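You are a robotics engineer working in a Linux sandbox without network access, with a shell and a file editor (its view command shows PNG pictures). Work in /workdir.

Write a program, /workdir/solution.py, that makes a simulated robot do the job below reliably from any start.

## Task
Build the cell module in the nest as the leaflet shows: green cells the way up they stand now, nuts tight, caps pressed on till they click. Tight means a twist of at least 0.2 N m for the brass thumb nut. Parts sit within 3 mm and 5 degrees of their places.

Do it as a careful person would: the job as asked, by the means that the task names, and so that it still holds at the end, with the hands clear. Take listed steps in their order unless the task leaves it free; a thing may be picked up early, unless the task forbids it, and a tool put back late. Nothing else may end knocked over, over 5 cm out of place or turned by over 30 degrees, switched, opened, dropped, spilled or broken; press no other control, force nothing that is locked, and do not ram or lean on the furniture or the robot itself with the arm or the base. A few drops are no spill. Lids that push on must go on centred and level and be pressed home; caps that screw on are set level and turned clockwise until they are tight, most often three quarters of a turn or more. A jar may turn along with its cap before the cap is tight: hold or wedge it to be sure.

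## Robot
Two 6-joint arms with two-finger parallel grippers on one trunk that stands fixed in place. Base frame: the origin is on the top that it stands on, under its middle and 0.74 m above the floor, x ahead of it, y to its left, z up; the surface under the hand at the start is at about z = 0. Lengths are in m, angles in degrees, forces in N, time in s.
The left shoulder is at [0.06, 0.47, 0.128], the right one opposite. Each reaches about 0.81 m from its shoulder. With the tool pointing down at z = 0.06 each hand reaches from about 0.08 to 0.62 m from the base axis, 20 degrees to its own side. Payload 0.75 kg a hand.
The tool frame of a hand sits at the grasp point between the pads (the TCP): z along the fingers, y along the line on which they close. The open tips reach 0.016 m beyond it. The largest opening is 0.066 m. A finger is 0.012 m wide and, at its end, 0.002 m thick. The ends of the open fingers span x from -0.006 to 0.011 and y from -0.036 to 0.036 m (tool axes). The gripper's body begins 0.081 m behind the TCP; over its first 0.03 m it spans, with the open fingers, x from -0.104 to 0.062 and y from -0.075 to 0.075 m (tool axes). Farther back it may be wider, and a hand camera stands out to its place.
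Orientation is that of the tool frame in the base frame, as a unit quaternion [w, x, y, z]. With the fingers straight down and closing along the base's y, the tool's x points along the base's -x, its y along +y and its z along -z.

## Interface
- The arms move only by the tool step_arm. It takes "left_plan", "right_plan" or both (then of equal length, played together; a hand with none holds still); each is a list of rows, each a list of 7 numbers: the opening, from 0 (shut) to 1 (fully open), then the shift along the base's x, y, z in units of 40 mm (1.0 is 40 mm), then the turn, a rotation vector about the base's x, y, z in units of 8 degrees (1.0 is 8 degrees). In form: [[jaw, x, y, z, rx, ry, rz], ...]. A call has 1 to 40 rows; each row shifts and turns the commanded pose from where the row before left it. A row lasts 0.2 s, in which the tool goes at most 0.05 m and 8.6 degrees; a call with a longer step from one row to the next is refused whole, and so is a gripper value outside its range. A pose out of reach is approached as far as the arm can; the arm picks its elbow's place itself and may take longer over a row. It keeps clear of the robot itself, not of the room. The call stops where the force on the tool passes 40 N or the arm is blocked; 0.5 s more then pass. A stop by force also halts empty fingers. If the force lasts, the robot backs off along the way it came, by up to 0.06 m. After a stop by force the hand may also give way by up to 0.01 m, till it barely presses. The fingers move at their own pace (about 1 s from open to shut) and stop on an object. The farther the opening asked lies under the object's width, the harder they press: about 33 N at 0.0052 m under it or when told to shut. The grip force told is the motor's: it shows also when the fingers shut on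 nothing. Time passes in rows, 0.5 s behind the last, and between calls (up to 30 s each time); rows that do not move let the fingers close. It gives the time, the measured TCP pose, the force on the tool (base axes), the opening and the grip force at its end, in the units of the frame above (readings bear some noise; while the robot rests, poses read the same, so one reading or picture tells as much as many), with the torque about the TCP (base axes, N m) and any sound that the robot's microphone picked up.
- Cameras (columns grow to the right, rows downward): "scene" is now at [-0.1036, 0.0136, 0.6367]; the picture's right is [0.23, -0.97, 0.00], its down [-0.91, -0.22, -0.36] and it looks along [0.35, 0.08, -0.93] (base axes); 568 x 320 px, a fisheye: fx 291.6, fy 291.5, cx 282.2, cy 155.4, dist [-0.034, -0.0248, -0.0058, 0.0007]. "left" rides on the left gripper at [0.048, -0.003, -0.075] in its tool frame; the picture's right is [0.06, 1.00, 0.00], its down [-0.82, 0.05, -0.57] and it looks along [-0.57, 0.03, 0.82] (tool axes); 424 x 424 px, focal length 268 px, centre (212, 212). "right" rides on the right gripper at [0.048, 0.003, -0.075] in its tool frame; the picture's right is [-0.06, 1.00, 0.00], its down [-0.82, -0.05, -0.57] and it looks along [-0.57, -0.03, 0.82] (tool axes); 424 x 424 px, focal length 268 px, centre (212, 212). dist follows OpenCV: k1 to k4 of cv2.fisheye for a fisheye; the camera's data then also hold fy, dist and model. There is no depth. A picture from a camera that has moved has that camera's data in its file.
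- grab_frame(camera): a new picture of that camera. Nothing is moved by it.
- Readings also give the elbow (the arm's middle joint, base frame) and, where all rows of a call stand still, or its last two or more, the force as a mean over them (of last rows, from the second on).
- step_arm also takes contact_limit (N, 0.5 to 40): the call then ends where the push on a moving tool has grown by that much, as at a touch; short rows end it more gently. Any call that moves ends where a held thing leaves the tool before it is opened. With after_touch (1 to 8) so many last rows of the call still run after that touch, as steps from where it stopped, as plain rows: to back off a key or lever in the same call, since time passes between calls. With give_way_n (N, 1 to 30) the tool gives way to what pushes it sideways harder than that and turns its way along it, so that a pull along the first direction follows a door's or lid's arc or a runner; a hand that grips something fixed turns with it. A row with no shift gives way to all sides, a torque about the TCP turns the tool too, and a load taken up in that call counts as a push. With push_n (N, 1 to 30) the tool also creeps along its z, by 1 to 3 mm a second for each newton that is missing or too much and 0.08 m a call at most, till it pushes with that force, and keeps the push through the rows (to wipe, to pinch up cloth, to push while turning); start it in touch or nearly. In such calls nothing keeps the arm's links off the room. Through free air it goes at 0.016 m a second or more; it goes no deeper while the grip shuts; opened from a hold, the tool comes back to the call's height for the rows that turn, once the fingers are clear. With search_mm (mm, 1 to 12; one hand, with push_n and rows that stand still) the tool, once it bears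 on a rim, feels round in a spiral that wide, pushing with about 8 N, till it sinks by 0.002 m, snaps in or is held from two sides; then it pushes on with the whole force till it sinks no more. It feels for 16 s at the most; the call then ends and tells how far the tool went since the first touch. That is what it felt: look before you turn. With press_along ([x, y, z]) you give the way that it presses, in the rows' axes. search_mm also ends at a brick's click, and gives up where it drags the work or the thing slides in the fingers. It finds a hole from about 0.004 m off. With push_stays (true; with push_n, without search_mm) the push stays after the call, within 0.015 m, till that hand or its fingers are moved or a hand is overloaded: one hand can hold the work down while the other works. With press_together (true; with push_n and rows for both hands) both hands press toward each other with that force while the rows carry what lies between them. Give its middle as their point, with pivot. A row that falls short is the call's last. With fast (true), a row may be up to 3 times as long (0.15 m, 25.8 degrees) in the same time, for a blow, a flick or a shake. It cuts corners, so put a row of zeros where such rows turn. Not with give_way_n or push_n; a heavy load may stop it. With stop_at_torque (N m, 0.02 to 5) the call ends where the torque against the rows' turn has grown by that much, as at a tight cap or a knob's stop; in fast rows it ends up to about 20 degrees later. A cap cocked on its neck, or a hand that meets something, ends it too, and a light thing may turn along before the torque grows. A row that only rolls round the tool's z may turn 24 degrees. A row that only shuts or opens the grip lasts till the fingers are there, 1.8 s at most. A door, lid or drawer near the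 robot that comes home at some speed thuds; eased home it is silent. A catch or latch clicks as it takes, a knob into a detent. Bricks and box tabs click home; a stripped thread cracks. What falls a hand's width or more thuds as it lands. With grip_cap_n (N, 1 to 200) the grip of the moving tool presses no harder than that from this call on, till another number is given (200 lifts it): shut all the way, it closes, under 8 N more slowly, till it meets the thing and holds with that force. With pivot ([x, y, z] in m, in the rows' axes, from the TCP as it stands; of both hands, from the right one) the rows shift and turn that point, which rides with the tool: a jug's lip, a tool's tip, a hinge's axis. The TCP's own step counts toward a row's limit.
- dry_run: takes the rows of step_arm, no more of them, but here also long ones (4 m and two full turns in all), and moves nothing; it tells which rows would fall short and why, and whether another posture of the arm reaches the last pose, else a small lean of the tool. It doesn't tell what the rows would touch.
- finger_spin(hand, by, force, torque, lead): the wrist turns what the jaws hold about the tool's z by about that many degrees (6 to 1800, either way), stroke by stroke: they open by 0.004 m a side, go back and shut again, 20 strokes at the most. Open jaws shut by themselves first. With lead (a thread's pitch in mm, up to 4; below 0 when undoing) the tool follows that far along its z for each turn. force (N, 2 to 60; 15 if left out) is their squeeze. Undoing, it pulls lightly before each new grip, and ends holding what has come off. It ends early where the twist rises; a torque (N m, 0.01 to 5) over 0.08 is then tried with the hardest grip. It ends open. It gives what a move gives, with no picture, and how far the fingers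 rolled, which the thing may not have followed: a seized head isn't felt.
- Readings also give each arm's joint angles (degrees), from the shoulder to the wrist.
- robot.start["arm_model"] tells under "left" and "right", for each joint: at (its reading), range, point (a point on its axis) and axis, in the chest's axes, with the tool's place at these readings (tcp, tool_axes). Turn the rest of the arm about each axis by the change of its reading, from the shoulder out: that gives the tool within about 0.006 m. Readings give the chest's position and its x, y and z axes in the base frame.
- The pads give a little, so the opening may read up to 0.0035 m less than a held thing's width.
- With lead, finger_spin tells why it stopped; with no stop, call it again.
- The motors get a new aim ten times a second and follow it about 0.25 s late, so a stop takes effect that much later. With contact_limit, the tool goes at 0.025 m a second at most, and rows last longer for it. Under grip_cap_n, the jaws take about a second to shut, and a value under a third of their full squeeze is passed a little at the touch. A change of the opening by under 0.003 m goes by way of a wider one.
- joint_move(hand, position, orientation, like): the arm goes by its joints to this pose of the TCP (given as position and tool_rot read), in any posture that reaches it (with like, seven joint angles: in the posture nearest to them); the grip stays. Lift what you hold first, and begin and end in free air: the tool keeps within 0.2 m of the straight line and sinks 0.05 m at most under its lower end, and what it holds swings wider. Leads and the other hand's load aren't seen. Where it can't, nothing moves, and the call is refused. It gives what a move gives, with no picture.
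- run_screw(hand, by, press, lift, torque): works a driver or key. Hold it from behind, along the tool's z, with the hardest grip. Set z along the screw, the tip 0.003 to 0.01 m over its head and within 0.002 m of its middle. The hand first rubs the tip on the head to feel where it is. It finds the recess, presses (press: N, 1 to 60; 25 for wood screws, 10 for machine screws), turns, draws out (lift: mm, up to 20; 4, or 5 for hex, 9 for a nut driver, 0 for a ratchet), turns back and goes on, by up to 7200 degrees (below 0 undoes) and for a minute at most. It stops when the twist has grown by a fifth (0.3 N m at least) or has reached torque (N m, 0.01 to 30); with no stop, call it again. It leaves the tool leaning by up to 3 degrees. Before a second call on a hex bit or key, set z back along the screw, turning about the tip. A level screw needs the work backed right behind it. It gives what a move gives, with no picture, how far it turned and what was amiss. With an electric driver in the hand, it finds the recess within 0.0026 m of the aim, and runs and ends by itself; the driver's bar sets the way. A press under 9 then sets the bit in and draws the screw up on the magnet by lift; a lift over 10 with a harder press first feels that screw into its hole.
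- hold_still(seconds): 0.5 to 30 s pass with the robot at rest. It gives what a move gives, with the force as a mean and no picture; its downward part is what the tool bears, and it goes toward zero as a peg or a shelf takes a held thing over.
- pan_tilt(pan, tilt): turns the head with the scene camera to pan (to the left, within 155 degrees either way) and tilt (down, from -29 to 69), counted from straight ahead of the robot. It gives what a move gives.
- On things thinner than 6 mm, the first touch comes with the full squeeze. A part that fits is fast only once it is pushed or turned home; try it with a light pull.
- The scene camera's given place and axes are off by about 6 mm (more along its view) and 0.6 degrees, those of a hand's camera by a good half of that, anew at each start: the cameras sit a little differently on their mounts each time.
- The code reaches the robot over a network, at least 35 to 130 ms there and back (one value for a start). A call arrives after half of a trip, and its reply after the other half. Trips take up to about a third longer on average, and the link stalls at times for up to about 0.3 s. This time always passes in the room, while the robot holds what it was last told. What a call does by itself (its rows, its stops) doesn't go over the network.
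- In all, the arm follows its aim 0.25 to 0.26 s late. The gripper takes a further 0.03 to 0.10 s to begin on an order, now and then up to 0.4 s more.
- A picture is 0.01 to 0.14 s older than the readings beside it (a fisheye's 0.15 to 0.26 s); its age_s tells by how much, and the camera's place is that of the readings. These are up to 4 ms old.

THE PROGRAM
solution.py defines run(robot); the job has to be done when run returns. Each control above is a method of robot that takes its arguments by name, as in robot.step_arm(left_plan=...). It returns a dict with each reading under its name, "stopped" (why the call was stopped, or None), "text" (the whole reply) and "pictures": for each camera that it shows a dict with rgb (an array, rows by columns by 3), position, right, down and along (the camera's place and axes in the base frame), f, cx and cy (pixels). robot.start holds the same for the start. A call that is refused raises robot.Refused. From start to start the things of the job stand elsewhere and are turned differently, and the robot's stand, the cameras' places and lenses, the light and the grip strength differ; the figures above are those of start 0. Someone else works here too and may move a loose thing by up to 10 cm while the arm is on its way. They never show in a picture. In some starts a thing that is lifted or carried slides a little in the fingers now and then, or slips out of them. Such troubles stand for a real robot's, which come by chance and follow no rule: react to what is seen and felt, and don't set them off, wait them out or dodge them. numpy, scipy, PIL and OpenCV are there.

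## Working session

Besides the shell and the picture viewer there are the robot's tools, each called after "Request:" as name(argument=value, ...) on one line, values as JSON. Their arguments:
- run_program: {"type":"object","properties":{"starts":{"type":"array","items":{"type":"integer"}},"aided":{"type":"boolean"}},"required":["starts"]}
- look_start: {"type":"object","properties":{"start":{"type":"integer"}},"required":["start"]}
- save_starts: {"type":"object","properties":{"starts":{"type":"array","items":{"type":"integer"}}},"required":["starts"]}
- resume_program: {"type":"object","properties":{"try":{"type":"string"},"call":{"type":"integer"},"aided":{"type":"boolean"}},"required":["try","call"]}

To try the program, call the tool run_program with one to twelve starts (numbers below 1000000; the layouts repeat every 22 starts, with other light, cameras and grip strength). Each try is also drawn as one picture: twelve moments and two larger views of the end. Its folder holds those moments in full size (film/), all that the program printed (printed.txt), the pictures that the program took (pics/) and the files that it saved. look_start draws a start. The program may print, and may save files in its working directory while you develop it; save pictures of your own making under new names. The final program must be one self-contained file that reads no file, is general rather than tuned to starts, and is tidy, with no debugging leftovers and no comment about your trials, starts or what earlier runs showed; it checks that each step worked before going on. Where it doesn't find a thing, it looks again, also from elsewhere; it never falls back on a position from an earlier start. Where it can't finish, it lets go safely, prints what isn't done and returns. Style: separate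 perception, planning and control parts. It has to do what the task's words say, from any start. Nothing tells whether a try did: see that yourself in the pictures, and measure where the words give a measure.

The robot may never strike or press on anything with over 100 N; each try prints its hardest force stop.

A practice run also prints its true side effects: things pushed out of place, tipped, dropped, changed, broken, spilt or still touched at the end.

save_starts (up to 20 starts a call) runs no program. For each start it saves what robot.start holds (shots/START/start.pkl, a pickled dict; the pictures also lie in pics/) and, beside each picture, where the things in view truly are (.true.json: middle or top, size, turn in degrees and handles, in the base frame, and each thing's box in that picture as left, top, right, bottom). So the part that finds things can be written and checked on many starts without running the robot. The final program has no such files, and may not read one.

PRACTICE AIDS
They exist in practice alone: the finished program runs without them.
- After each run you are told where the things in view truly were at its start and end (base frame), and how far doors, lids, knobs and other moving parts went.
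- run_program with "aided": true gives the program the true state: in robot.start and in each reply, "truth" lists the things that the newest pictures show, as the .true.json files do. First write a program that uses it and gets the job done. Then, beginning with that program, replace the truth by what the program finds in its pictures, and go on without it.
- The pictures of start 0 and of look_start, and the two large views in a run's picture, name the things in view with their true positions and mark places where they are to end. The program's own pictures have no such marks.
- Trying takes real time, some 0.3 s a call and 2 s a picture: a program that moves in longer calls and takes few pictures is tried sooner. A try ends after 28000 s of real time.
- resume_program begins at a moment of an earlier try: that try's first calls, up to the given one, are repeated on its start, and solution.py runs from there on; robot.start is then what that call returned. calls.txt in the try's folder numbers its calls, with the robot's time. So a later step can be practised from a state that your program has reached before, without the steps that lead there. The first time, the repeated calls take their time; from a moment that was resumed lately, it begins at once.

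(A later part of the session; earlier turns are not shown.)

```bash
cd /workdir && cat src/35_finding.py src/40_bench.py
```

```text
# ======================================================================================
# Perception: finding the things on the bench
# ======================================================================================


def oblong(long, wide, yaw, reach, step):
    """A mask of a rectangle on a grid."""
    steps = step * np.arange(-math.ceil(reach / step), math.ceil(reach / step) + 1)
    local = np.stack(np.meshgrid(steps, steps, indexing="ij"), axis=-1) @ turn(Z * yaw)[:2, :2]
    return np.prod(ramp(np.array([long, wide]) / 2 - np.abs(local), -step / 2, step / 2), axis=-1)


def peaks(scores, chart, least, apart):
    """The peaks in a stack of score maps, best first: score, map number, x and y."""
    best, found = scores.max(0), []
    places = chart.points(0)[..., :2]
    while best.max() > least and len(found) < 40:
        row, column = np.unravel_index(best.argmax(), best.shape)
        found.append((best[row, column], scores[:, row, column].argmax(), *places[row, column]))
        cv2.circle(best, (int(column), int(row)), round(apart / chart.step), 0, -1)
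    return found


class Finder:
    """Lays several views over a part of the bench and proposes poses of things there.
    Its heights count from a floor, which may be the top of something."""

    def __init__(self, views, area=BENCH, floor=0.0):
        self.views, self.floor = views, floor
        self.fine, self.coarse = area, Chart(area.low, area.high, 4.0)
        self.weights = [view.bench_weight() for view in views]

    def overheads(self, tint, heights, chart, hidden=()):
        """For each height, the share of the views that show the tint at each place."""
        layers = []
        for view, weight in zip(self.views, self.weights):
            weight = weight * ~view.silhouette([*STANDS, *hidden], 1)
            layers.append(np.dstack([weight * view.tinted(tint), weight]).astype(np.float32))
        sums = np.array([sum(view.lay(layer, chart, self.floor + z) for view, layer in zip(self.views, layers))
                         for z in heights])
        return sums[..., 0] / (sums[..., 1] + 0.15)

    def oblongs(self, tint, z, size, yaws, least, hidden=(), border=None, band=10.0):
        """Poses of rectangles that have the tint (or whose border has), unlike their surroundings."""
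        chart = self.coarse
        overhead, scores = self.overheads(tint, [z], chart, hidden)[0], []
        reach = math.hypot(*size) / 2 + 1.5 * band
        for yaw in yaws:
            inside = oblong(*size, yaw, reach, chart.step)
            around = oblong(*np.add(size, 2 * band), yaw, reach, chart.step) - inside
            if border:
                hollow = oblong(*np.subtract(size, 2 * border), yaw, reach, chart.step)
                inside, around = inside - hollow, around + hollow
            kernel = (inside / inside.sum() - around / around.sum()).astype(np.float32)
            scores.append(cv2.filter2D(overhead, -1, kernel, borderType=cv2.BORDER_REPLICATE))
        return [level(x, y, 0, yaws[turned]) for _, turned, x, y in peaks(np.array(scores), chart, least, max(size[1], 16))[:6]]

    def lumps(self, tint, heights, radius, least, hidden=()):
        """The middles of small lumps of a tint."""
        chart = self.fine if radius < 5 else self.coarse
        scores = np.array([cv2.GaussianBlur(overhead, (0, 0), 0.5 * radius / chart.step)
                           for overhead in self.overheads(tint, heights, chart, hidden)])
        return [np.array([x, y, heights[k]]) for _, k, x, y in peaks(scores, chart, least, 2 * radius + 3)]

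    def columns(self, tint, heights, least, hidden=()):
        """The feet of upright columns of a tint."""
        scores = cv2.GaussianBlur(self.overheads(tint, heights, self.coarse, hidden).mean(0), (0, 0), 1.0)
        return [np.array([x, y, 0.0]) for _, _, x, y in peaks(scores[None], self.coarse, least, 17)]


def about_middle(name, middle, axes):
    return frame(middle - axes @ SHAPES[name].centre, axes)


def on_its_side(yaw):
    return turn(Z * yaw) @ turn(Y * 90)


def bar_poses(stud_hole, pin_hole):
    """The poses of a bar with its holes at these points."""
    along = unit(stud_hole - pin_hole)
    across = unit(np.cross(Z, along))
    flat = np.column_stack([along, across, np.cross(along, across)])
    middle = np.array([(BAR_STUD_X + BAR_PIN_X) / 2, 0, BAR_TOP - 1])
    return [frame((stud_hole + pin_hole) / 2, flat @ turn(X * roll)) @ frame(-middle)
            for roll in (0, -35, 35, -70, 70, -105, 105, 180)]


def tilted_poses(name, middle, tilts):
    """Poses of a round thing about a middle, for pairs of a tilt and a step in its direction."""
    return [about_middle(name, middle, turn(Z * yaw) @ turn(Y * tilt)) for tilt, step in tilts for yaw in range(0, 360, step)]


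def cell_proposals(finder, known):
    hidden = [thing for thing in known if thing.name in ("leaflet", "cell")]
    places = [[frame(foot)] for foot in finder.columns("green", (15, 33, 43, 53), 0.25, hidden)]
    for z in (9, 24):
        for pose in finder.oblongs("green", z, (62, 16), np.arange(0, 180, 15.0), 0.4, hidden, band=5):
            places.append([about_middle("cell", pose[:3, 3] + Z * z, on_its_side(yaw_of(pose[:3, 0]) + end))
                           for end in (0, 180)])
    if len(hidden) > 8:
        middles = finder.lumps("green", np.arange(10, 44, 6.0), 14, 0.2, hidden)
        places += [tilted_poses("cell", middle, ((0, 360), (25, 60), (55, 30), (90, 30))) for middle in middles[:4]]
    return places


def bar_proposals(finder, name, known):
    hidden = [thing for thing in known if thing.name in ("leaflet", "cell", "nut")]
    spots = finder.lumps("spot", np.arange(2, 40, 2.5), 1.5, 0.12, hidden)
    pairs = [(a, b) for number, a in enumerate(spots) for b in spots[:number]
             if abs(length(a - b) - (BAR_STUD_X - BAR_PIN_X)) < 4][:6]
    if name == "copper bar":
        for z in (5, 17):
            found = finder.oblongs("copper", z, (88, 18), np.arange(0, 180, 10.0), 0.3, hidden, band=6)
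            pairs += [carry(pose, [(36, 0, z), (-36, 0, z)]) for pose in found[:1]]
    places = [bar_poses(a, b) + bar_poses(b, a) for a, b in pairs]
    for edge in finder.oblongs("line", BAR_WIDE - 1, (88, 5), np.arange(0, 180, 4.0), 0.3, known, band=8)[:3]:
        places.append([edge @ level(along, 0, BAR_WIDE - 1, yaw) @ frame(axes=turn(X * side * 108))
                       @ frame((0, -side * BAR_WIDE / 2, -BAR_TOP / 2))
                       for along in (-4, 4) for yaw in (0, 180) for side in (-1, 1)])
    return places


def proposals(finder, name, known):
    """Where a thing may be: a list of places, each a list of the poses that it may have there."""
    if name in FIXTURES:
        tint, z, size, options = {"nest": ("cream", NEST_TOP, (212, 80), {"border": 10}),
                                  "rest": ("blue", 6, (250, 90), {}), "rack": ("dark", 15, (178, 136), {}),
                                  "leaflet": ("paper", 0, (420, 32), {"band": 20})}[name]
        poses = finder.oblongs(tint, z, size, np.arange(-120, -59, 3.0), 0.12, **options)
        return [[pose @ frame(-16 * Y * (name == "leaflet"))] for pose in poses]
    if name == "cell":
        return cell_proposals(finder, known)
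    if name.endswith("bar"):
        return bar_proposals(finder, name, known)
    shape = SHAPES[name]
    hidden = [thing for thing in known if thing.name == "leaflet" or thing.shape.tint == shape.tint]
    if name in ("carrier", "plate"):
        size = np.array([CARRIER_LONG, CARRIER_WIDE]) + 0.6 * shape.centre[2]
        return [[pose] for pose in finder.oblongs("dark", shape.centre[2], size, np.arange(0, 180, 4.0), 0.3, hidden)]
    middles = finder.lumps(shape.tint, np.arange(7, 44, 4.0), NUT_RADIUS if name == "nut" else CAP_RADIUS, 0.4, hidden)
    return [tilted_poses(name, middle, ((0, 360), (35, 60), (90, 30), (145, 60), (180, 360))) for middle in middles[:8]]


def nearest_views(views, point, count=7):
    showing = [view for view in views if view.shows(view.project(point))]
    return sorted(showing, key=lambda view: length(view.eye - point))[:count]


def tint_shown(views, thing, tint, points, obstacles):
    """How much the views show a tint at those of some points of a thing that are in sight."""
    points, values = carry(thing.pose, points), []
    for view in views:
        pixels = view.project(points)
        columns, rows = pixels[view.shows(pixels) & ~obstacles.hide(view.eye, points)].round().astype(int).T
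        values += view.tinted(tint)[rows, columns].tolist()
    return values


def body_shown(views, thing, obstacles):
    body = thing.shape.solids[0]
    inside = np.vstack([body.centre + share * (body.corners - body.centre) for share in (0.35, 0.8)])
    return tint_shown(views, thing, thing.shape.tint, inside, obstacles)


def aluminium_marks(views, bar, obstacles):
    """A grey bar is told from the grey bench by its dark holes or, if it lies on its side, by the
    bright line of its upper edge, which must stop at its ends."""
    def shown(tint, xs, y, z):
        return np.mean([0.4, *tint_shown(views, bar, tint, [(x, y, z) for x in xs], obstacles)])

    if bar.tilt < 75:
        return ramp(min(shown("spot", [x], 0, BAR_TOP) for x in (BAR_STUD_X, BAR_PIN_X)), -0.2, 0.6)
    upper = math.copysign(BAR_WIDE / 2, bar.pose[2, 1])
    on, *beyond = (shown("line", xs, upper, BAR_TOP / 2) for xs in (range(-40, 41, 10), (-60, -54), (54, 60)))
    return ramp(on - max(beyond), 0, 0.4)


def credibility(views, things, scene):
    """How well the views bear out each of the things, from 0 to 1."""
    obstacles = Obstacles(scene)
    shares, seen = agreement(views, things, scene)
    scores = shares * seen / (seen + 10)
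    for number, thing in enumerate(things):
        scores[number] *= ramp(np.mean([0.5, *body_shown(views, thing, obstacles)]), 0, 0.7)
        if thing.name == "aluminium bar":
            scores[number] *= aluminium_marks(views, thing, obstacles)
    return scores


def plausible(thing, scene):
    """Whether a thing is not inside another. Cells fit into holes."""
    others = [other for other in scene if thing.name != "cell" or other.name not in ("rack", "carrier", "plate")]
    return Obstacles(others).gaps(carry(thing.pose, thing.shape.centres)).min() > -1.5


def supported(thing, scene):
    return thing.corners[:, 2].min() < 25 or Obstacles(scene).gaps(thing.corners).min() < 6


def best_fit(views, name, poses, scene):
    """Fits a thing from several poses; gives the best credibility and the thing as it fits there."""
    things = [make(name, pose) for pose in poses]
    views = nearest_views(views, things[0].centre)
    if not views:
        return 0.0, things[0]
    if things[0].shape.radii[0] > 60:
        fit(views, [sliding(thing) for thing in things], scene, (24, 16, 10, 6))
    guesses = [sliding(thing) if name in FIXTURES else floating(thing, 4, 15) for thing in things]
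    fit(views, guesses, scene, (7, 5, 3, 2))
    for thing in things:
        thing.pose = shifted(thing.pose, -Z * min(0, thing.corners[:, 2].min() + 0.5))
    fit(views, [sliding(thing) if name in FIXTURES else Guess(thing, (3, 3, 0.05, 0.3, 0.3, 3)) for thing in things], scene, (3, 2))
    scores = credibility(views, things, scene) * [plausible(thing, scene) and supported(thing, scene) for thing in things]
    scores *= [1 - 0.15 * ramp(thing.tilt, 30, 150) for thing in things]
    scores *= 1 if len(views) > 1 or name in FIXTURES else 0.5
    return scores.max(), things[scores.argmax()]


def recognise(finder, name, known, least):
    """The things of a name that the views show besides the known ones, best first."""
    fits = [best_fit(finder.views, name, [shifted(pose, Z * finder.floor) for pose in poses], known)
            for poses in proposals(finder, name, known)]
    found = []
    for score, thing in sorted(fits, key=lambda entry: -entry[0]):
        if score > least and plausible(thing, found):
            found.append(thing)
    return found


def end_marks(views, thing, scene):
    """Compares the rim of each end of a cell or cap with its middle. Gives for the bottom and
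    the top the logarithm of how much brighter the rim is, and how well the views show that."""
    height, radius, channel = (CELL_TOP, 7.9, 2) if thing.name == "cell" else (CAP_TOP, 6.6, 0)
    obstacles, sums = Obstacles(scene), np.zeros((2, 2))
    for view, end in itertools.product(views, (0, 1)):
        points = carry(thing.pose, np.vstack([radius * spokes(16), 2.5 * spokes(8)]) + end * height * Z)
        sight, pixels = view.eye - points[-1], view.project(points)
        weight = ramp((2 * end - 1) * thing.pose[:3, 2] @ sight * view.matrix[0, 0] / (sight @ sight), 0.35, 1.0)
        if weight and (view.shows(pixels) & ~obstacles.hide(view.eye, points)).mean() > 0.85:
            values = cv2.remap(view.image, pixels[None].astype(np.float32), None, cv2.INTER_LINEAR)[0, :, channel] + 0.02
            sums[end] += weight * math.log(np.median(values[:16]) / np.median(values[16:])), weight
    return sums[:, 0] / np.maximum(sums[:, 1], 1e-6), sums[:, 1]


# ======================================================================================
# Perception: what is known of the bench
# ======================================================================================

# How many things there are of each name, and the credibility that a find must have.
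STOCK = {"rack": (1, 0.15), "carrier": (1, 0.45), "plate": (1, 0.45), "cell": (12, 0.3), "nut": (2, 0.3),
         "red cap": (1, 0.25), "copper bar": (1, 0.4), "aluminium bar": (1, 0.45), "black cap": (1, 0.45)}
ROUND = ("cell", "nut", "red cap", "black cap")
SCENE_SPREAD = np.array([4, 4, 6, 0.5, 0.5, 0.5])

# The rim of a cap's open end, and of a cell's flat end, is brighter than the middle of that end
# by more than this (a logarithm).
OPEN_END_MARK, FLAT_END_MARK = 0.36, -0.15


def upright_guess(thing, spread):
    """A thing that seems to stand on the bench is put level on it; others may still tilt."""
    if thing.tilt < 6 and abs(thing.pose[2, 3]) < 2.5:
        thing.pose = level(*thing.pose[:2, 3], 0, yaw_of(thing.pose[:3, 0]))
        return sliding(thing, spread, spread)
    return Guess(thing, (spread, spread, 1, 2, 2, spread))


class Bench:
    """The things that have been found. Some are fitted in the module, and of some cells and caps
    it is unsure which end is which. Lost things are kept for their last place."""

    def __init__(self):
        self.things, self.module, self.unsure, self.lost = list(STANDS), [], set(), []
        self.flat_end_up = True

    def named(self, *names):
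        return [thing for thing in self.things if thing.name in names]

    def loose(self, *names):
        return [thing for thing in self.named(*names or STOCK)
                if thing not in self.module and thing.name not in FIXTURES]

    def without(self, *things):
        return [thing for thing in self.things if thing not in things]

    def missing(self):
        return [name for name, (count, _) in STOCK.items() if len(self.named(name)) < count]

    def forget(self, thing):
        self.things.remove(thing)
        self.lost.append(thing)

    def find_nest(self, overview):
        """Finds the nest and the rest behind it in the head camera's view."""
        finder = Finder([overview])
        found = [thing for name in ("nest", "rest") for thing in recognise(finder, name, STANDS, 0.1)[:1]]
        if len(found) == 2:
            adjust([overview], [sliding(thing) for thing in found], [], (3, 3, 2, 2), view_spread=SCENE_SPREAD)
            self.things = [*STANDS, *found]
        return len(found) == 2

    def calibrate(self, overview, views, models):
        """Finds the errors of the arms from their views of the blue rest, and then of the nest too.
        Gives the share of the rest's edges that the worse arm then meets."""
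        marks, (rest,) = self.named("nest", "rest"), self.named("rest")
        showing = [view for view in views if len(view.edges_in_sight(edge_table([rest]), Obstacles([]))[0]) > 25]
        for model in models:
            adjust([view for view in showing if view.model is model], [sliding(rest, 0.1, 0.1)], [],
                   (60, 50, 40, 30, 20, 15, 10, 7, 5, 3), [model])
        adjust(showing, [sliding(mark, 5, 1) for mark in marks], marks, (4, 3, 3, 2, 2), models)
        adjust([overview], [sliding(mark, 0.01, 0.01) for mark in marks], [], (4, 3, 2, 2), view_spread=SCENE_SPREAD)
        for view in views:
            view.update()
        return min(agreement([view for view in showing if view.model is model], [rest], marks)[0][0]
                   for model in models)

    def recalibrate(self, views, models):
        """Sharpens the arm models and the poses of the things together."""
        guesses = [upright_guess(thing, 2) for thing in self.named("nest", "rest") + self.loose()]
        adjust(views, guesses, self.things, (3, 2, 2), models)

    def find_leaflet(self, views):
        rest = self.named("rest")[0].pose[:2, 3]
        finder = Finder(views, Chart(rest + (60, -400), rest + (260, 400), 2))
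        self.things += recognise(finder, "leaflet", self.things, 0.15)[:1]

    def add(self, thing):
        self.things.append(thing)
        if thing.name == "cell" or thing.name.endswith("cap"):
            self.unsure.add(thing)

    def take_stock(self, views, area=BENCH, floor=0.0):
        """Seeks the missing things in some views."""
        finder = Finder(views, area, floor)
        for name, (count, least) in STOCK.items():
            while name in self.missing() and (found := recognise(finder, name, self.things, least)):
                for thing in found[:count - len(self.named(name))]:
                    self.add(thing)

    def note_way_up(self, views):
        """Takes the cells that stand now to be the right way up, and notes the look of their tops."""
        standing = [cell for cell in self.named("cell") if cell.tilt < 15]
        marks = [end_marks(views, cell, self.without(cell)) for cell in standing]
        self.flat_end_up = sum((mark[1] - FLAT_END_MARK) * weight[1] for mark, weight in marks) >= 0
        self.unsure -= set(standing)

    def tell_ends(self, thing, views):
        """Turns an unsure thing end for end if the views call for it. Tells whether it was turned."""
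        marks, weights = end_marks(views, thing, self.without(thing))
        if thing.name == "cell":
            like_top = marks - FLAT_END_MARK if self.flat_end_up else FLAT_END_MARK - marks
        else:
            like_top = OPEN_END_MARK - marks
        vote = weights * like_top @ (-1, 1)
        if abs(vote) > 0.08:
            self.unsure.discard(thing)
        if vote < -0.08:
            thing.pose = about_middle(thing.name, thing.centre, thing.pose[:3, :3] @ turn(Y * 180))
        return vote < -0.08

    def forget_vanished(self, views):
        """Forgets the loose things whose tint the views do not show where it should be."""
        for thing in self.loose():
            near = [view for view in views if length(view.eye - thing.centre) < 400]
            shown = body_shown(near, thing, Obstacles(self.without(thing)))
            if len(shown) >= 16 and np.mean(shown) < 0.08:
                self.forget(thing)

    def confirm(self, thing, views):
        """Sharpens a thing's pose in some views, and tells whether it is still there."""
        others = self.without(thing)
        fit(views, [upright_guess(thing, 4)], others, (12, 8, 5, 3, 2, 2))
        return credibility(views, [thing], others)[0] > 0.7 * STOCK[thing.name][1]

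    def find_over(self, thing, goal, highest, views, hiding=()):
        """Finds a thing in a goal pose or at most so high above it. Gives its credibility there."""
        trials = [thing.at(shifted(goal, Z * height)) for height in np.arange(1, highest, 3.5)]
        scene = [*self.without(thing), *hiding]
        fit(views, [Guess(trial, (1, 1, 4, 1.5, 1.5, 1), frame(trial.centre)) for trial in trials], scene, (8, 6, 4, 3, 2, 2))
        scores = credibility(views, trials, scene)
        thing.pose = trials[np.argmax(scores - 0.01 * np.arange(len(trials)))].pose
        return scores.max()

    def find_held(self, view, thing, in_hand):
        """Finds a thing in the fingers, where it may have slid or swung from its last pose in the
        hand. Gives its pose in the hand and the share of its edges that the view confirms."""
        pads = view.tool @ frame((PAD_X, 0, TIP - 6))
        spread = (0.6, 0.4, 0.6, 0.5, 2, 6 if thing.name.endswith("bar") else 0.8)
        changes = list(itertools.product((0, -3, 3, 6, 10), (0, -5, 5, -11, 11, -18, 18)))
        trials = [thing.at(nudged(pads, np.append(-slide * Z, swing * pads[:3, 1])) @ inverse(pads) @ view.tool @ in_hand)
                  for slide, swing in changes]
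        near, scene = [view.between_fingers()], [view.fingers, *self.without(thing)]
        fit(near, [Guess(trial, spread, pads) for trial in trials], scene, (9, 6, 4, 3, 2, 2))
        shares = agreement(near, trials, scene)[0]
        best = np.argmax(shares - np.abs(changes) @ (0.012, 0.004))
        thing.pose = trials[best].pose
        return inverse(view.tool) @ thing.pose, shares[best]

    def find_module(self, view):
        """Sharpens the pose of a close view, and that of the carrier in the nest with all it bears."""
        marks = self.module[:1] + self.named("nest", "rest")
        before = marks[0].pose
        guesses = [sliding(mark, 0.05, 0.02) if mark.name in FIXTURES else sliding(mark, 0.5, 0.3) for mark in marks]
        adjust([view], guesses, self.things, (6, 4, 3, 2, 2), view_spread=3 * VIEW_SPREAD)
        for part in self.module[1:]:
            part.pose = marks[0].pose @ inverse(before) @ part.pose
```

```bash
cd /workdir && cat src/45_planning.py src/48_seats.py
```

```text
# ======================================================================================
# Planning: clearances, grips and ways
# ======================================================================================

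# Grades of room round the fingers: their gap to the thing, their margin to others, the cost.
ROOM = ((7.0, 4.5, 0.0), (4.5, 3.0, 0.7), (2.5, 1.5, 3.0))
BODY_MARGIN, BODY_CLEARANCE, TIP_CLEARANCE = 10.5, 4.0, 1.2
HOVER_RISE, HOVER_CLEARANCE = 45.0, 18.0
HOP_COST = 5.0
MOST_LEAN_IN_MODULE = 52.0
LEG_SHIFT, LEG_TURN = 32.0, 6.0
SIGHT_ANGLE = 21.0


def surface(solids, spacing):
    """Points on the faces of solids, about the spacing apart."""
    points = []
    for solid in solids:
        for triangle in solid.corners[ConvexHull(solid.corners).simplices]:
            count = math.ceil(2 * length(triangle - np.roll(triangle, 1, 0)).max() / spacing)
            shares = [(a, b, count - a - b) for a in range(count + 1) for b in range(count + 1 - a)]
            points.append(np.array(shares) @ triangle / count)
    points = np.vstack([*(solid.corners for solid in solids), *points])
    return points[np.unique((points / spacing).round(), axis=0, return_index=True)[1]]


def finger_points(heights, spacing):
    """Points round both fingers at these tool z, and the side (1 or -1) of each."""
    sections = np.array([(z, *xs, *ys) for z, xs, ys in FINGER[::-1]])
    points = []
    for z in heights:
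        x0, x1, y0, y1 = (np.interp(z, sections[:, 0], column) for column in sections.T[1:])
        xs, ys = (np.linspace(a, b, 1 + math.ceil((b - a) / spacing)) for a, b in ((x0, x1), (y0, y1)))
        points += [(x, y, z) for x in xs for y in ys if x in (x0, x1) or y in (y0, y1)]
    return np.vstack([points, np.multiply(points, (1, -1, 1))]), np.repeat([1, -1], len(points))


TIP_POINTS = finger_points((16, 13, 10, 6, 1, -5, -12, -20, -28), 6.5)
ROOT_POINTS = finger_points((-40, -52, -64), 15.0)
PALM_POINTS = surface(PALM, 17.0)
FOREARM_POINTS = surface(FOREARM_SHAPE.solids, 25.0)


def opened(fingers, openings):
    points, sides = fingers
    return points + np.multiply.outer(np.multiply.outer(openings, sides / 2), Y)


def hand_points(opening):
    return np.vstack([opened(TIP_POINTS, opening), opened(ROOT_POINTS, opening), PALM_POINTS])


@functools.cache
def shape_points(name):
    return surface(SHAPES[name].solids, 12.0)


class Terrain:
    """The height of the things over the bench, round a place or everywhere."""

    def __init__(self, things, around=None):
        self.chart = Chart((-150, -720), (820, 720), 3.5) if around is None else Chart(around[:2] - 285, around[:2] + 285, 1.5)
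        self.heights, self.widened = np.zeros(self.chart.shape, np.float32), {}
        places = self.chart.points(0)[..., :2]
        for thing in things:
            for solid in thing.shape.solids:
                cells = self.cells(carry(thing.pose, solid.corners))
                patch = tuple(slice(indices.min(), indices.max() + 1) for indices in cells)
                planes = solid.planes @ inverse(thing.pose)
                tops = planes[:, 2] >= 0
                bounds = -(places[patch] @ planes[:, :2].T + planes[:, 3]) / (planes[:, 2] + np.where(tops, 1e-4, -1e-4))
                top, bottom = bounds[..., tops].min(-1), bounds[..., ~tops].max(-1)
                self.heights[patch] = np.maximum(self.heights[patch], np.where(top >= bottom, top, 0))

    def cells(self, points):
        return tuple(np.clip((points[..., k] - self.chart.low[k]) / self.chart.step + 0.5, 0, count - 1).astype(int)
                     for k, count in enumerate(self.chart.shape))

    def height(self, points, margin):
        """The greatest height within the margin of each point."""
        if margin not in self.widened:
            reach = round(margin / self.chart.step)
            disc = np.hypot(*np.mgrid[-reach:reach + 1, -reach:reach + 1]) < reach + 0.45
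            self.widened[margin] = cv2.dilate(self.heights, disc.astype(np.uint8))
        return self.widened[margin][self.cells(points)]

    def clearance(self, poses, points, margin):
        """For each pose, how far the points stay above all that lies within the margin of them."""
        placed = points @ np.swapaxes(poses[..., :3, :3], -1, -2) + poses[..., None, :3, 3]
        return (placed[..., 2] - self.height(placed, margin)).min(-1)

    def hover(self, pose, points):
        """The pose raised until the points are well clear of everything."""
        return shifted(pose, Z * max(HOVER_RISE, HOVER_CLEARANCE - self.clearance(pose, points, BODY_MARGIN)))


class Grips:
    """Ways to hold a thing: tool poses in its frame, with the width between the pads and a cost."""

    def __init__(self, tools, widths, costs):
        self.tools, self.widths, self.costs = np.array(tools), np.array(widths, float), np.array(costs, float)


def pinches(name):
    """Where a thing may be pinched: the point, the line of closing, the width, how far the
    fingertips reach beyond the point, and a cost."""
    if name == "cell":
        return [(z * Z, Y, 2 * CELL_RADIUS, beyond, cost)
                for z, beyond, cost in ((56, 9, 0), (59, 6, 0.5), (45, 6, 2), (33, 6, 2), (12, 6, 3))]
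    if name == "nut":
        return [(9 * Z, Y, 2 * NUT_RADIUS, 5, 0), (10 * Z, Y, 2 * NUT_RADIUS, 3.5, 1.5)]
    if name.endswith("cap"):
        return [(z * Z, Y, 2 * CAP_RADIUS, beyond, cost) for z, beyond, cost in ((11, 6, 0), (12, 3.5, 0.7), (7, 3.5, 1))]
    if name in ("carrier", "plate"):
        depths = ((23, 7, 0),) if name == "carrier" else ((6, 3.5, 0), (7.5, 3, 1))
        return [(x * X + z * Z, side * Y, CARRIER_WIDE, beyond, cost + abs(x) / 12)
                for x in (0, -12, 12, -28, 28) for side in (-1, 1) for z, beyond, cost in depths]
    posts = [(POST_X * X + z * Z, turn(Z * yaw) @ Y, 2 * POST_RADIUS, beyond, cost + abs(math.sin(math.radians(yaw))))
             for yaw in range(0, 360, 15) for z, beyond, cost in ((17, 4.5, 0), (17.5, 3.5, 1))]
    flanks = [(x * X + 2.5 * Z, side * Y, BAR_WIDE, 3, 4) for x in (8, -30) for side in (-1, 1)]
    return posts + flanks


@functools.cache
def grips_of(name):
    """The grips from all sides at which the hand is clear of the thing itself."""
    own, grips = Obstacles([make(name, np.eye(4))]), []
    for point, closing, width, beyond, cost in pinches(name):
        fingers = opened(TIP_POINTS, width + 7)
        body = np.vstack([opened(ROOT_POINTS, width + 7), PALM_POINTS])
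        for spin in np.arange(-180, 180, 7.5) if name in ROUND else np.arange(-90, 91, 10):
            approach = turn(closing * spin) @ -Z
            tool = frame(point, np.column_stack([np.cross(closing, approach), closing, approach]))
            tool = tool @ frame((0 if name == "nut" else -PAD_X, 0, beyond - TIP))
            if own.gaps(carry(tool, fingers), 3).min() > 0.5 and own.gaps(carry(tool, body), 9).min() > 8:
                grips.append((tool, width, cost))
    return Grips(*zip(*grips))


def likenesses(name, pose):
    """The poses in which a thing looks and fits the same as in this one."""
    if name in ROUND:
        across = np.cross(Z, pose[:3, 2])
        spin = yaw_of(across @ pose[:3, :3]) if length(across) > 0.05 else 0
        return np.array([pose @ level(0, 0, 0, spin + yaw) for yaw in range(0, 360, 15)])
    return np.array([pose @ level(0, 0, 0, yaw) for yaw in ((0,) if name.endswith("bar") else (0, 180))])


def posture_cost(model, tools, rises):
    """How awkward some tool poses are for an arm that must also hover above them."""
    above = tools.copy()
    above[:, 2, 3] += rises
    joints = model.joints(above)
    costs = (1.5 * ramp(joints[:, 2], 48, 28) ** 2 + ramp(joints[:, 4], 45, 15) + ramp(joints[:, 4], 105, 122)
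             + (joints[:, 3] / 110) ** 2 + (joints[:, 5] / 190) ** 4)
    for pose in model.shunned:
        alike = np.einsum("nij,ij->n", tools[:, :3, :3], pose[:3, :3]) > 1 + 2 * math.cos(math.radians(25))
        costs += 2.5 * (alike & (length(tools[:, :2, 3] - pose[:2, 3]) < 50))
    steady = np.abs(joints - model.joints(tools)).max(1) < 45
    return np.where(model.reaches(tools) & model.reaches(above) & steady, costs, np.inf)


class Site:
    """A thing's pose, and for each arm and grip what it costs to hold the thing there."""

    def __init__(self, name, poses, grips, others, models, most_lean=82):
        self.poses, self.grips = poses, grips
        tools = poses[:, None] @ grips.tools
        lean, roll = angle_between(tools[..., :3, 2], -Z), np.abs(angle_between(tools[..., :3, 1], Z) - 90)
        usable = (lean < most_lean) & (roll < 17)
        usable[usable] = np.any([model.reaches(tools[usable]) for model in models], axis=0)
        self.gaps, costs = np.zeros(usable.shape), np.full((len(models), *usable.shape), np.inf)
        if usable.any():
            terrain = Terrain(others, poses[0, :3, 3])
            widths = np.broadcast_to(grips.widths, usable.shape)[usable]
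            self.gaps[usable], room, rises = self.room(terrain, tools[usable], widths)
            rises = np.maximum(rises, terrain.hover(poses[0], shape_points(name))[2, 3] - poses[0, 2, 3])
            common = room + (lean[usable] / 40) ** 2 + (roll[usable] / 8) ** 2
            for number, model in enumerate(models):
                costs[number][usable] = common + posture_cost(model, tools[usable], rises)
        self.best, self.costs = costs.argmin(1), costs.min(1) + grips.costs / 2

    @staticmethod
    def room(terrain, tools, widths):
        """For each tool pose: the fingers' gap, the cost of the room there, and the rise to hover."""
        body = np.minimum(terrain.clearance(tools, PALM_POINTS, BODY_MARGIN),
                          terrain.clearance(tools, opened(ROOT_POINTS, widths + 8), BODY_MARGIN))
        gaps, costs = np.zeros(len(tools)), np.full(len(tools), np.inf)
        for gap, margin, cost in ROOM:
            rest = np.flatnonzero(np.isinf(costs) & (body > BODY_CLEARANCE))
            fingers = opened(TIP_POINTS, np.minimum(widths[rest] + 2 * gap, FULL_OPENING))
            free = rest[terrain.clearance(tools[rest], fingers, margin) > TIP_CLEARANCE]
            gaps[free], costs[free] = gap, cost
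        lowest = np.minimum(body, terrain.clearance(tools, opened(TIP_POINTS, widths + 8), BODY_MARGIN))
        return gaps, costs + ramp(body, 20, BODY_CLEARANCE), np.maximum(HOVER_RISE, HOVER_CLEARANCE - lowest)

    def choice(self, arm, grip):
        """The likeness of the pose that suits an arm and a grip, and the fingers' opening there."""
        best = self.best[arm, grip]
        return self.poses[best], min(self.grips.widths[grip] + 2 * self.gaps[best, grip], FULL_OPENING)


class Move:
    """One carry of a thing, from a site to another, and the cost of the route that it begins."""

    def __init__(self, thing, source, target, cost, final):
        costs = source.costs + target.costs
        self.arm, grip = np.unravel_index(costs.argmin(), costs.shape)
        self.thing, self.cost, self.final = thing, cost, final
        self.grip, self.width = source.grips.tools[grip], source.grips.widths[grip]
        self.start, self.opening = source.choice(self.arm, grip)
        self.end, self.release = target.choice(self.arm, grip)


def free_spots(things, radius, count):
    """Places on the bench with room for a thing, the most central first."""
    terrain = Terrain(things)
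    room = cv2.distanceTransform((terrain.heights == 0).astype(np.uint8), cv2.DIST_L2, 5) * terrain.chart.step
    places = terrain.chart.points(0)
    within = (places[..., 0] > 50 + radius / 2) & (places[..., 0] < 440) & (np.abs(places[..., 1] + 50) < 330)
    scores = np.minimum(room - radius, 45) / 45 - length((places - (170, 0, 0)) * (0.7, 1, 1)) / 350 + 2
    found = peaks(np.where(within & (room > radius + 12), scores, 0)[None], terrain.chart, 0, 75)
    return [np.array([x, y, 0]) for _, _, x, y in found[:count]]


def resting_poses(thing, others):
    """Poses in which a thing can be put down on the bench for a new grip."""
    name, corners = thing.name, thing.shape.corners - thing.shape.centre
    ways_up = [turn(Z * yaw) for yaw in ((0,) if name in ROUND else range(0, 360, 45))]
    if name in ROUND and thing.tilt > 45:
        ways_up += [on_its_side(yaw) for yaw in range(0, 360, 45)]
    if name.endswith("bar") and thing.tilt > 60:
        ways_up += [axes @ turn(X * roll) for axes in ways_up for roll in (-35, 35)]
    spots = free_spots(others, length(corners[:, :2]).max(), max(3, 40 // (len(ways_up) + 3)))
    return [about_middle(name, spot - Z * (corners @ axes[2]).min(), axes) for spot in spots for axes in ways_up]


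def plan_rest(load, others, model):
    """The pose in which an arm best puts down its load, and the fingers' opening there."""
    thing = load.thing
    grips, stable = Grips([inverse(load.in_hand)], [load.opening + 1], [0]), resting_poses(thing, others)
    as_held = shifted(thing.pose, -thing.centre * (1, 1, 0) - Z * thing.corners[:, 2].min())
    for poses in (stable, [shifted(as_held, pose[:3, 3] * (1, 1, 0)) for pose in stable]):
        sites = [Site(thing.name, likenesses(thing.name, pose), grips, others, [model]) for pose in poses]
        usable = [site for site in sites if site.costs.min() < np.inf]
        if usable:
            return min(usable, key=lambda site: site.costs.min()).choice(0, 0)
    return None


def plan_move(bench, things, goal, models, to_come=()):
    """The first carry of the cheapest route that takes one of the things to the goal, if need be
    by way of the bench. Without a goal, it ends on the bench, clear also of the things to come."""
    name, grips = things[0].name, grips_of(things[0].name)

    def site(pose, others, **options):
        return Site(name, likenesses(name, pose), grips, others, models, **options)

    sources = [site(thing.pose, bench.without(thing)) for thing in things]
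    targets = [] if goal is None else [site(goal, bench.without(things[0]), most_lean=MOST_LEAN_IN_MODULE)]
    for detour in (False, True):
        if detour:
            awkward = max(things, key=lambda thing: thing.tilt)
            targets += [site(pose, [*bench.without(awkward), *to_come])
                        for pose in resting_poses(awkward, [*bench.things, *to_come])]
        costs = np.array([target.costs for target in targets]).reshape(len(targets), grips.costs.size * len(models))
        remaining = np.array([0 if (number == 0 if goal is not None else target.poses[0, 2, 2] > 0.99) else np.inf
                              for number, target in enumerate(targets)])
        hops = np.array([(costs + row).min(1) for row in costs]) + HOP_COST
        for _ in range(2 * detour):
            remaining = np.minimum(remaining, (hops + remaining).min(1, initial=np.inf))
        routes = np.array([(costs + source.costs.ravel()).min(1) + remaining for source in sources])
        if routes.min(initial=np.inf) < (np.inf if detour else 1.6 * HOP_COST):
            first, second = np.unravel_index(routes.argmin(), routes.shape)
            return Move(things[first], sources[first], targets[second], routes.min(), goal is not None and second == 0)
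    return None


def plan_reach(point, models):
    """The arm and the tool pose that best reach straight down to a point."""
    tools = np.array([frame(point, tool_axes(heading)) for heading in range(0, 360, 15)])
    costs = np.array([posture_cost(model, tools, HOVER_RISE) for model in models])
    arm, best = np.unravel_index(costs.argmin(), costs.shape)
    return arm, tools[best]


def plan_look(place, sights, things, models):
    """The arm and the tool pose from which a hand camera best sees a place, past its fingers.
    Each sight is a heading, a tilt from the vertical, a distance and a cost. None if none will do."""
    terrain, obstacles, options = Terrain(things), Obstacles(things), []
    for (heading, tilt, distance, cost), (number, model) in itertools.product(sights, enumerate(models)):
        eye = place - distance * tool_axes(heading, tilt)[:, 2]
        tool = frame(eye, tool_axes(heading, tilt - SIGHT_ANGLE)) @ frame(-model.mount[:3, 3])
        if terrain.clearance(tool, hand_points(FULL_OPENING), BODY_MARGIN) > HOVER_CLEARANCE:
            cost += posture_cost(model, tool[None], 10)[0] + 3 * obstacles.hide(eye, place[None])[0]
            options.append((cost, number, tool))
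    cost, number, tool = min(options, key=lambda option: option[0], default=(np.inf, 0, None))
    return (number, tool) if cost < np.inf else None


def sights_round(heading, distance):
    return [(heading + aside, tilt, distance, abs(aside) / 60 + abs(tilt - 28) / 30)
            for aside in range(-40, 41, 20) for tilt in (-15, 5, 18, 28)]


def sights_of_end(outward):
    """Sights of a face that looks along this direction."""
    sights = [(heading, tilt, distance) for heading in yaw_of(-outward) + np.arange(0, 360, 30)
              for tilt in (15, 35, 50, 62) for distance in (150, 190, 240)]
    return [(*sight, 4 + 600 * tool_axes(*sight[:2])[:, 2] @ outward / sight[2]) for sight in sights]


def joint_leg(model, start, end):
    """Joint angles from start (left out) to end, in steps that fit into rows."""
    poses = [model.nominal(start + share * (end - start)) for share in np.linspace(0, 1, 7)]
    steps = np.array([step_between(a, b) for a, b in zip(poses, poses[1:])])
    count = max(1, math.ceil(6 * max(length(steps[:, :3]).max() / LEG_SHIFT, length(steps[:, 3:]).max() / LEG_TURN)))
    return np.linspace(start, end, count + 1)[1:]


def raised(model, joints, rise):
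    """The joints with the tool higher: straight up if that is in reach, else by the shoulder."""
    pose = model.tool(joints)
    if model.reaches(shifted(pose, Z * rise)) and rise < 120:
        return model.joints(shifted(pose, Z * rise))
    radius = max(250, length(pose[:2, 3] - model.shoulder[:2]))
    return joints - np.eye(6)[1] * min(math.degrees(rise / radius), joints[1] - JOINT_LOW[1] - 5)


def plan_way(model, start, end, terrain, points):
    """Legs of joint angles on which the points (in the tool's frame) and the forearm pass
    over the terrain, as low as they can; None if there is no such way."""
    if np.isnan(end).any():
        return None
    lowest = [carry(model.tool(joints), points)[:, 2].min() for joints in (start, end)]
    near = length(model.tool(start)[:2, 3] - model.tool(end)[:2, 3]) < 60
    for height in (0 if near else 80, 100, 125, 160, 200, 270, 350):
        stops = [start, *(raised(model, joints, height - low) if height > low + 2 else joints
                          for joints, low in zip((start, end), lowest)), end]
        across = np.linspace(stops[1], stops[2], 3 * len(joint_leg(model, stops[1], stops[2])) + 1)
        tools, forearms = np.array([(model.tool(joints), model.links(joints)[1]) for joints in across]).swapaxes(0, 1)
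        if (terrain.clearance(tools, points, BODY_MARGIN).min() > 11
                and terrain.clearance(forearms, FOREARM_POINTS, 2 * BODY_MARGIN).min() > 11):
            return [joint_leg(model, a, b) for a, b in zip(stops, stops[1:]) if a is not b]
    return None


# ======================================================================================
# Planning: the module as the leaflet shows it
# ======================================================================================


class Seat:
    """A place in the module: the part's pose in the frame of what bears it, the height above that
    pose at which it first meets something, the height at which it is let go, and by how much it
    may stand proud after that."""

    def __init__(self, name, bearer, pose, mouth, release=0.0, proud=4.2):
        self.name, self.bearer, self.pose = name, bearer, pose
        self.mouth, self.release, self.proud = mouth, release, proud

    def goal(self, bench):
        return bench.named(self.bearer)[0].pose @ self.pose

    def holds(self, bench, thing):
        misses = thing.corners - thing.at(like_pose(thing, self.goal(bench), thing.pose)).corners
        return (thing.name == self.name and length(misses[:, :2]).max() < 4
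                and misses[:, 2].mean() < self.proud and np.ptp(misses[:, 2]) < 5)


PLATE_Z, BAR_Z = STUD_SHOULDER, STUD_SHOULDER + PLATE_TOP
BAR_X, NUT_Z, CAP_Z = STUD_X - BAR_STUD_X, BAR_Z + BAR_TOP, BAR_Z + POST_FOOT
SEATS = [Seat("carrier", "nest", level(0, 0, NEST_FLOOR), NEST_TOP - NEST_FLOOR),
         *(Seat("cell", "carrier", level(x, y, POCKET_FLOOR), CARRIER_TOP - POCKET_FLOOR, 15, 6) for x, y in POCKETS),
         Seat("plate", "carrier", level(0, 0, PLATE_Z), STUD_TOP - PLATE_Z),
         Seat("copper bar", "carrier", level(-BAR_X, 0, BAR_Z, 180), STUD_TOP - BAR_Z),
         Seat("aluminium bar", "carrier", level(BAR_X, 0, BAR_Z), STUD_TOP - BAR_Z),
         *(Seat("nut", "carrier", level(x, 0, NUT_Z), STUD_TOP - NUT_Z, 7.5, 12.5) for x in (-STUD_X, STUD_X)),
         Seat("black cap", "carrier", level(-BAR_X - POST_X, 0, CAP_Z), POST_TOP - POST_FOOT, 2, 6.5),
         Seat("red cap", "carrier", level(BAR_X + POST_X, 0, CAP_Z), POST_TOP - POST_FOOT, 2, 6.5)]


def like_pose(thing, goal, like):
    """The pose that is as good as the goal for a thing, and is turned most like a given one."""
    if thing.name in ROUND:
        upright = turn_onto(like[:3, 2], goal[:3, 2]) @ like[:3, :3]
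        return frame(goal[:3, 3], upright)
    return min(likenesses(thing.name, goal), key=lambda pose: length(step_between(pose, like)))


def reaching_over(thing, others, margin=0.0, depth=0.0):
    """Those of the others that reach over a thing, or at most so deep into it."""
    terrain, found = Terrain([thing], thing.centre), []
    for other in others:
        points = carry(other.pose, shape_points(other.name))
        heights = terrain.height(points, margin)
        if ((heights > 0) & (points[:, 2] > heights - depth)).any():
            found.append(other)
    return found


def topmost(thing, bench):
    """The thing itself or, if others lie on it, the one that has to be taken off first."""
    pile = [thing]
    while above := reaching_over(pile[-1], [other for other in bench.loose() if other not in pile]):
        pile.append(above[0])
    return pile[-1]


def finished_module(bench):
    carrier = make("carrier", SEATS[0].goal(bench))
    return [carrier, *(make(seat.name, carrier.pose @ seat.pose) for seat in SEATS[1:])]


def hemmed_in(bench, models):
    """The loose parts that would be hard to grip once the module stands in the nest."""
    fixed = bench.without(*bench.loose()) + finished_module(bench)
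    return [thing for thing in bench.loose() if thing.name != "carrier"
            and Site(thing.name, likenesses(thing.name, thing.pose), grips_of(thing.name), fixed, models).costs.min() > 5]


def plan_clearing(bench, things, models):
    """A carry that takes the first of the things that can be moved to a free place."""
    moves = (plan_move(bench, [topmost(thing, bench)], None, models, finished_module(bench)) for thing in things)
    return next(filter(None, moves), None)


def plan_for_seat(bench, seat, models):
    """The next carry towards filling a seat. It may clear away what would be hemmed in, or what
    lies in the seat, on the part, or too close beside it."""
    part = make(seat.name, seat.goal(bench))
    blockers = reaching_over(part, bench.loose(), 1.5, 2 * part.shape.centre[2] + 2)
    wanted = blockers or bench.loose(seat.name)
    ready = [thing for thing in wanted
             if thing.name == seat.name and topmost(thing, bench) is thing and set(blockers) <= {thing}]
    gaps = {thing: Obstacles(wanted).gaps(thing.corners, 40).min() for thing in bench.loose() if thing not in ready}
    return (not bench.module and plan_clearing(bench, hemmed_in(bench, models), models)
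            or ready and plan_move(bench, ready, shifted(part.pose, Z * seat.release), models)
            or plan_clearing(bench, sorted((thing for thing in gaps if gaps[thing] < 40), key=gaps.get), models))
```

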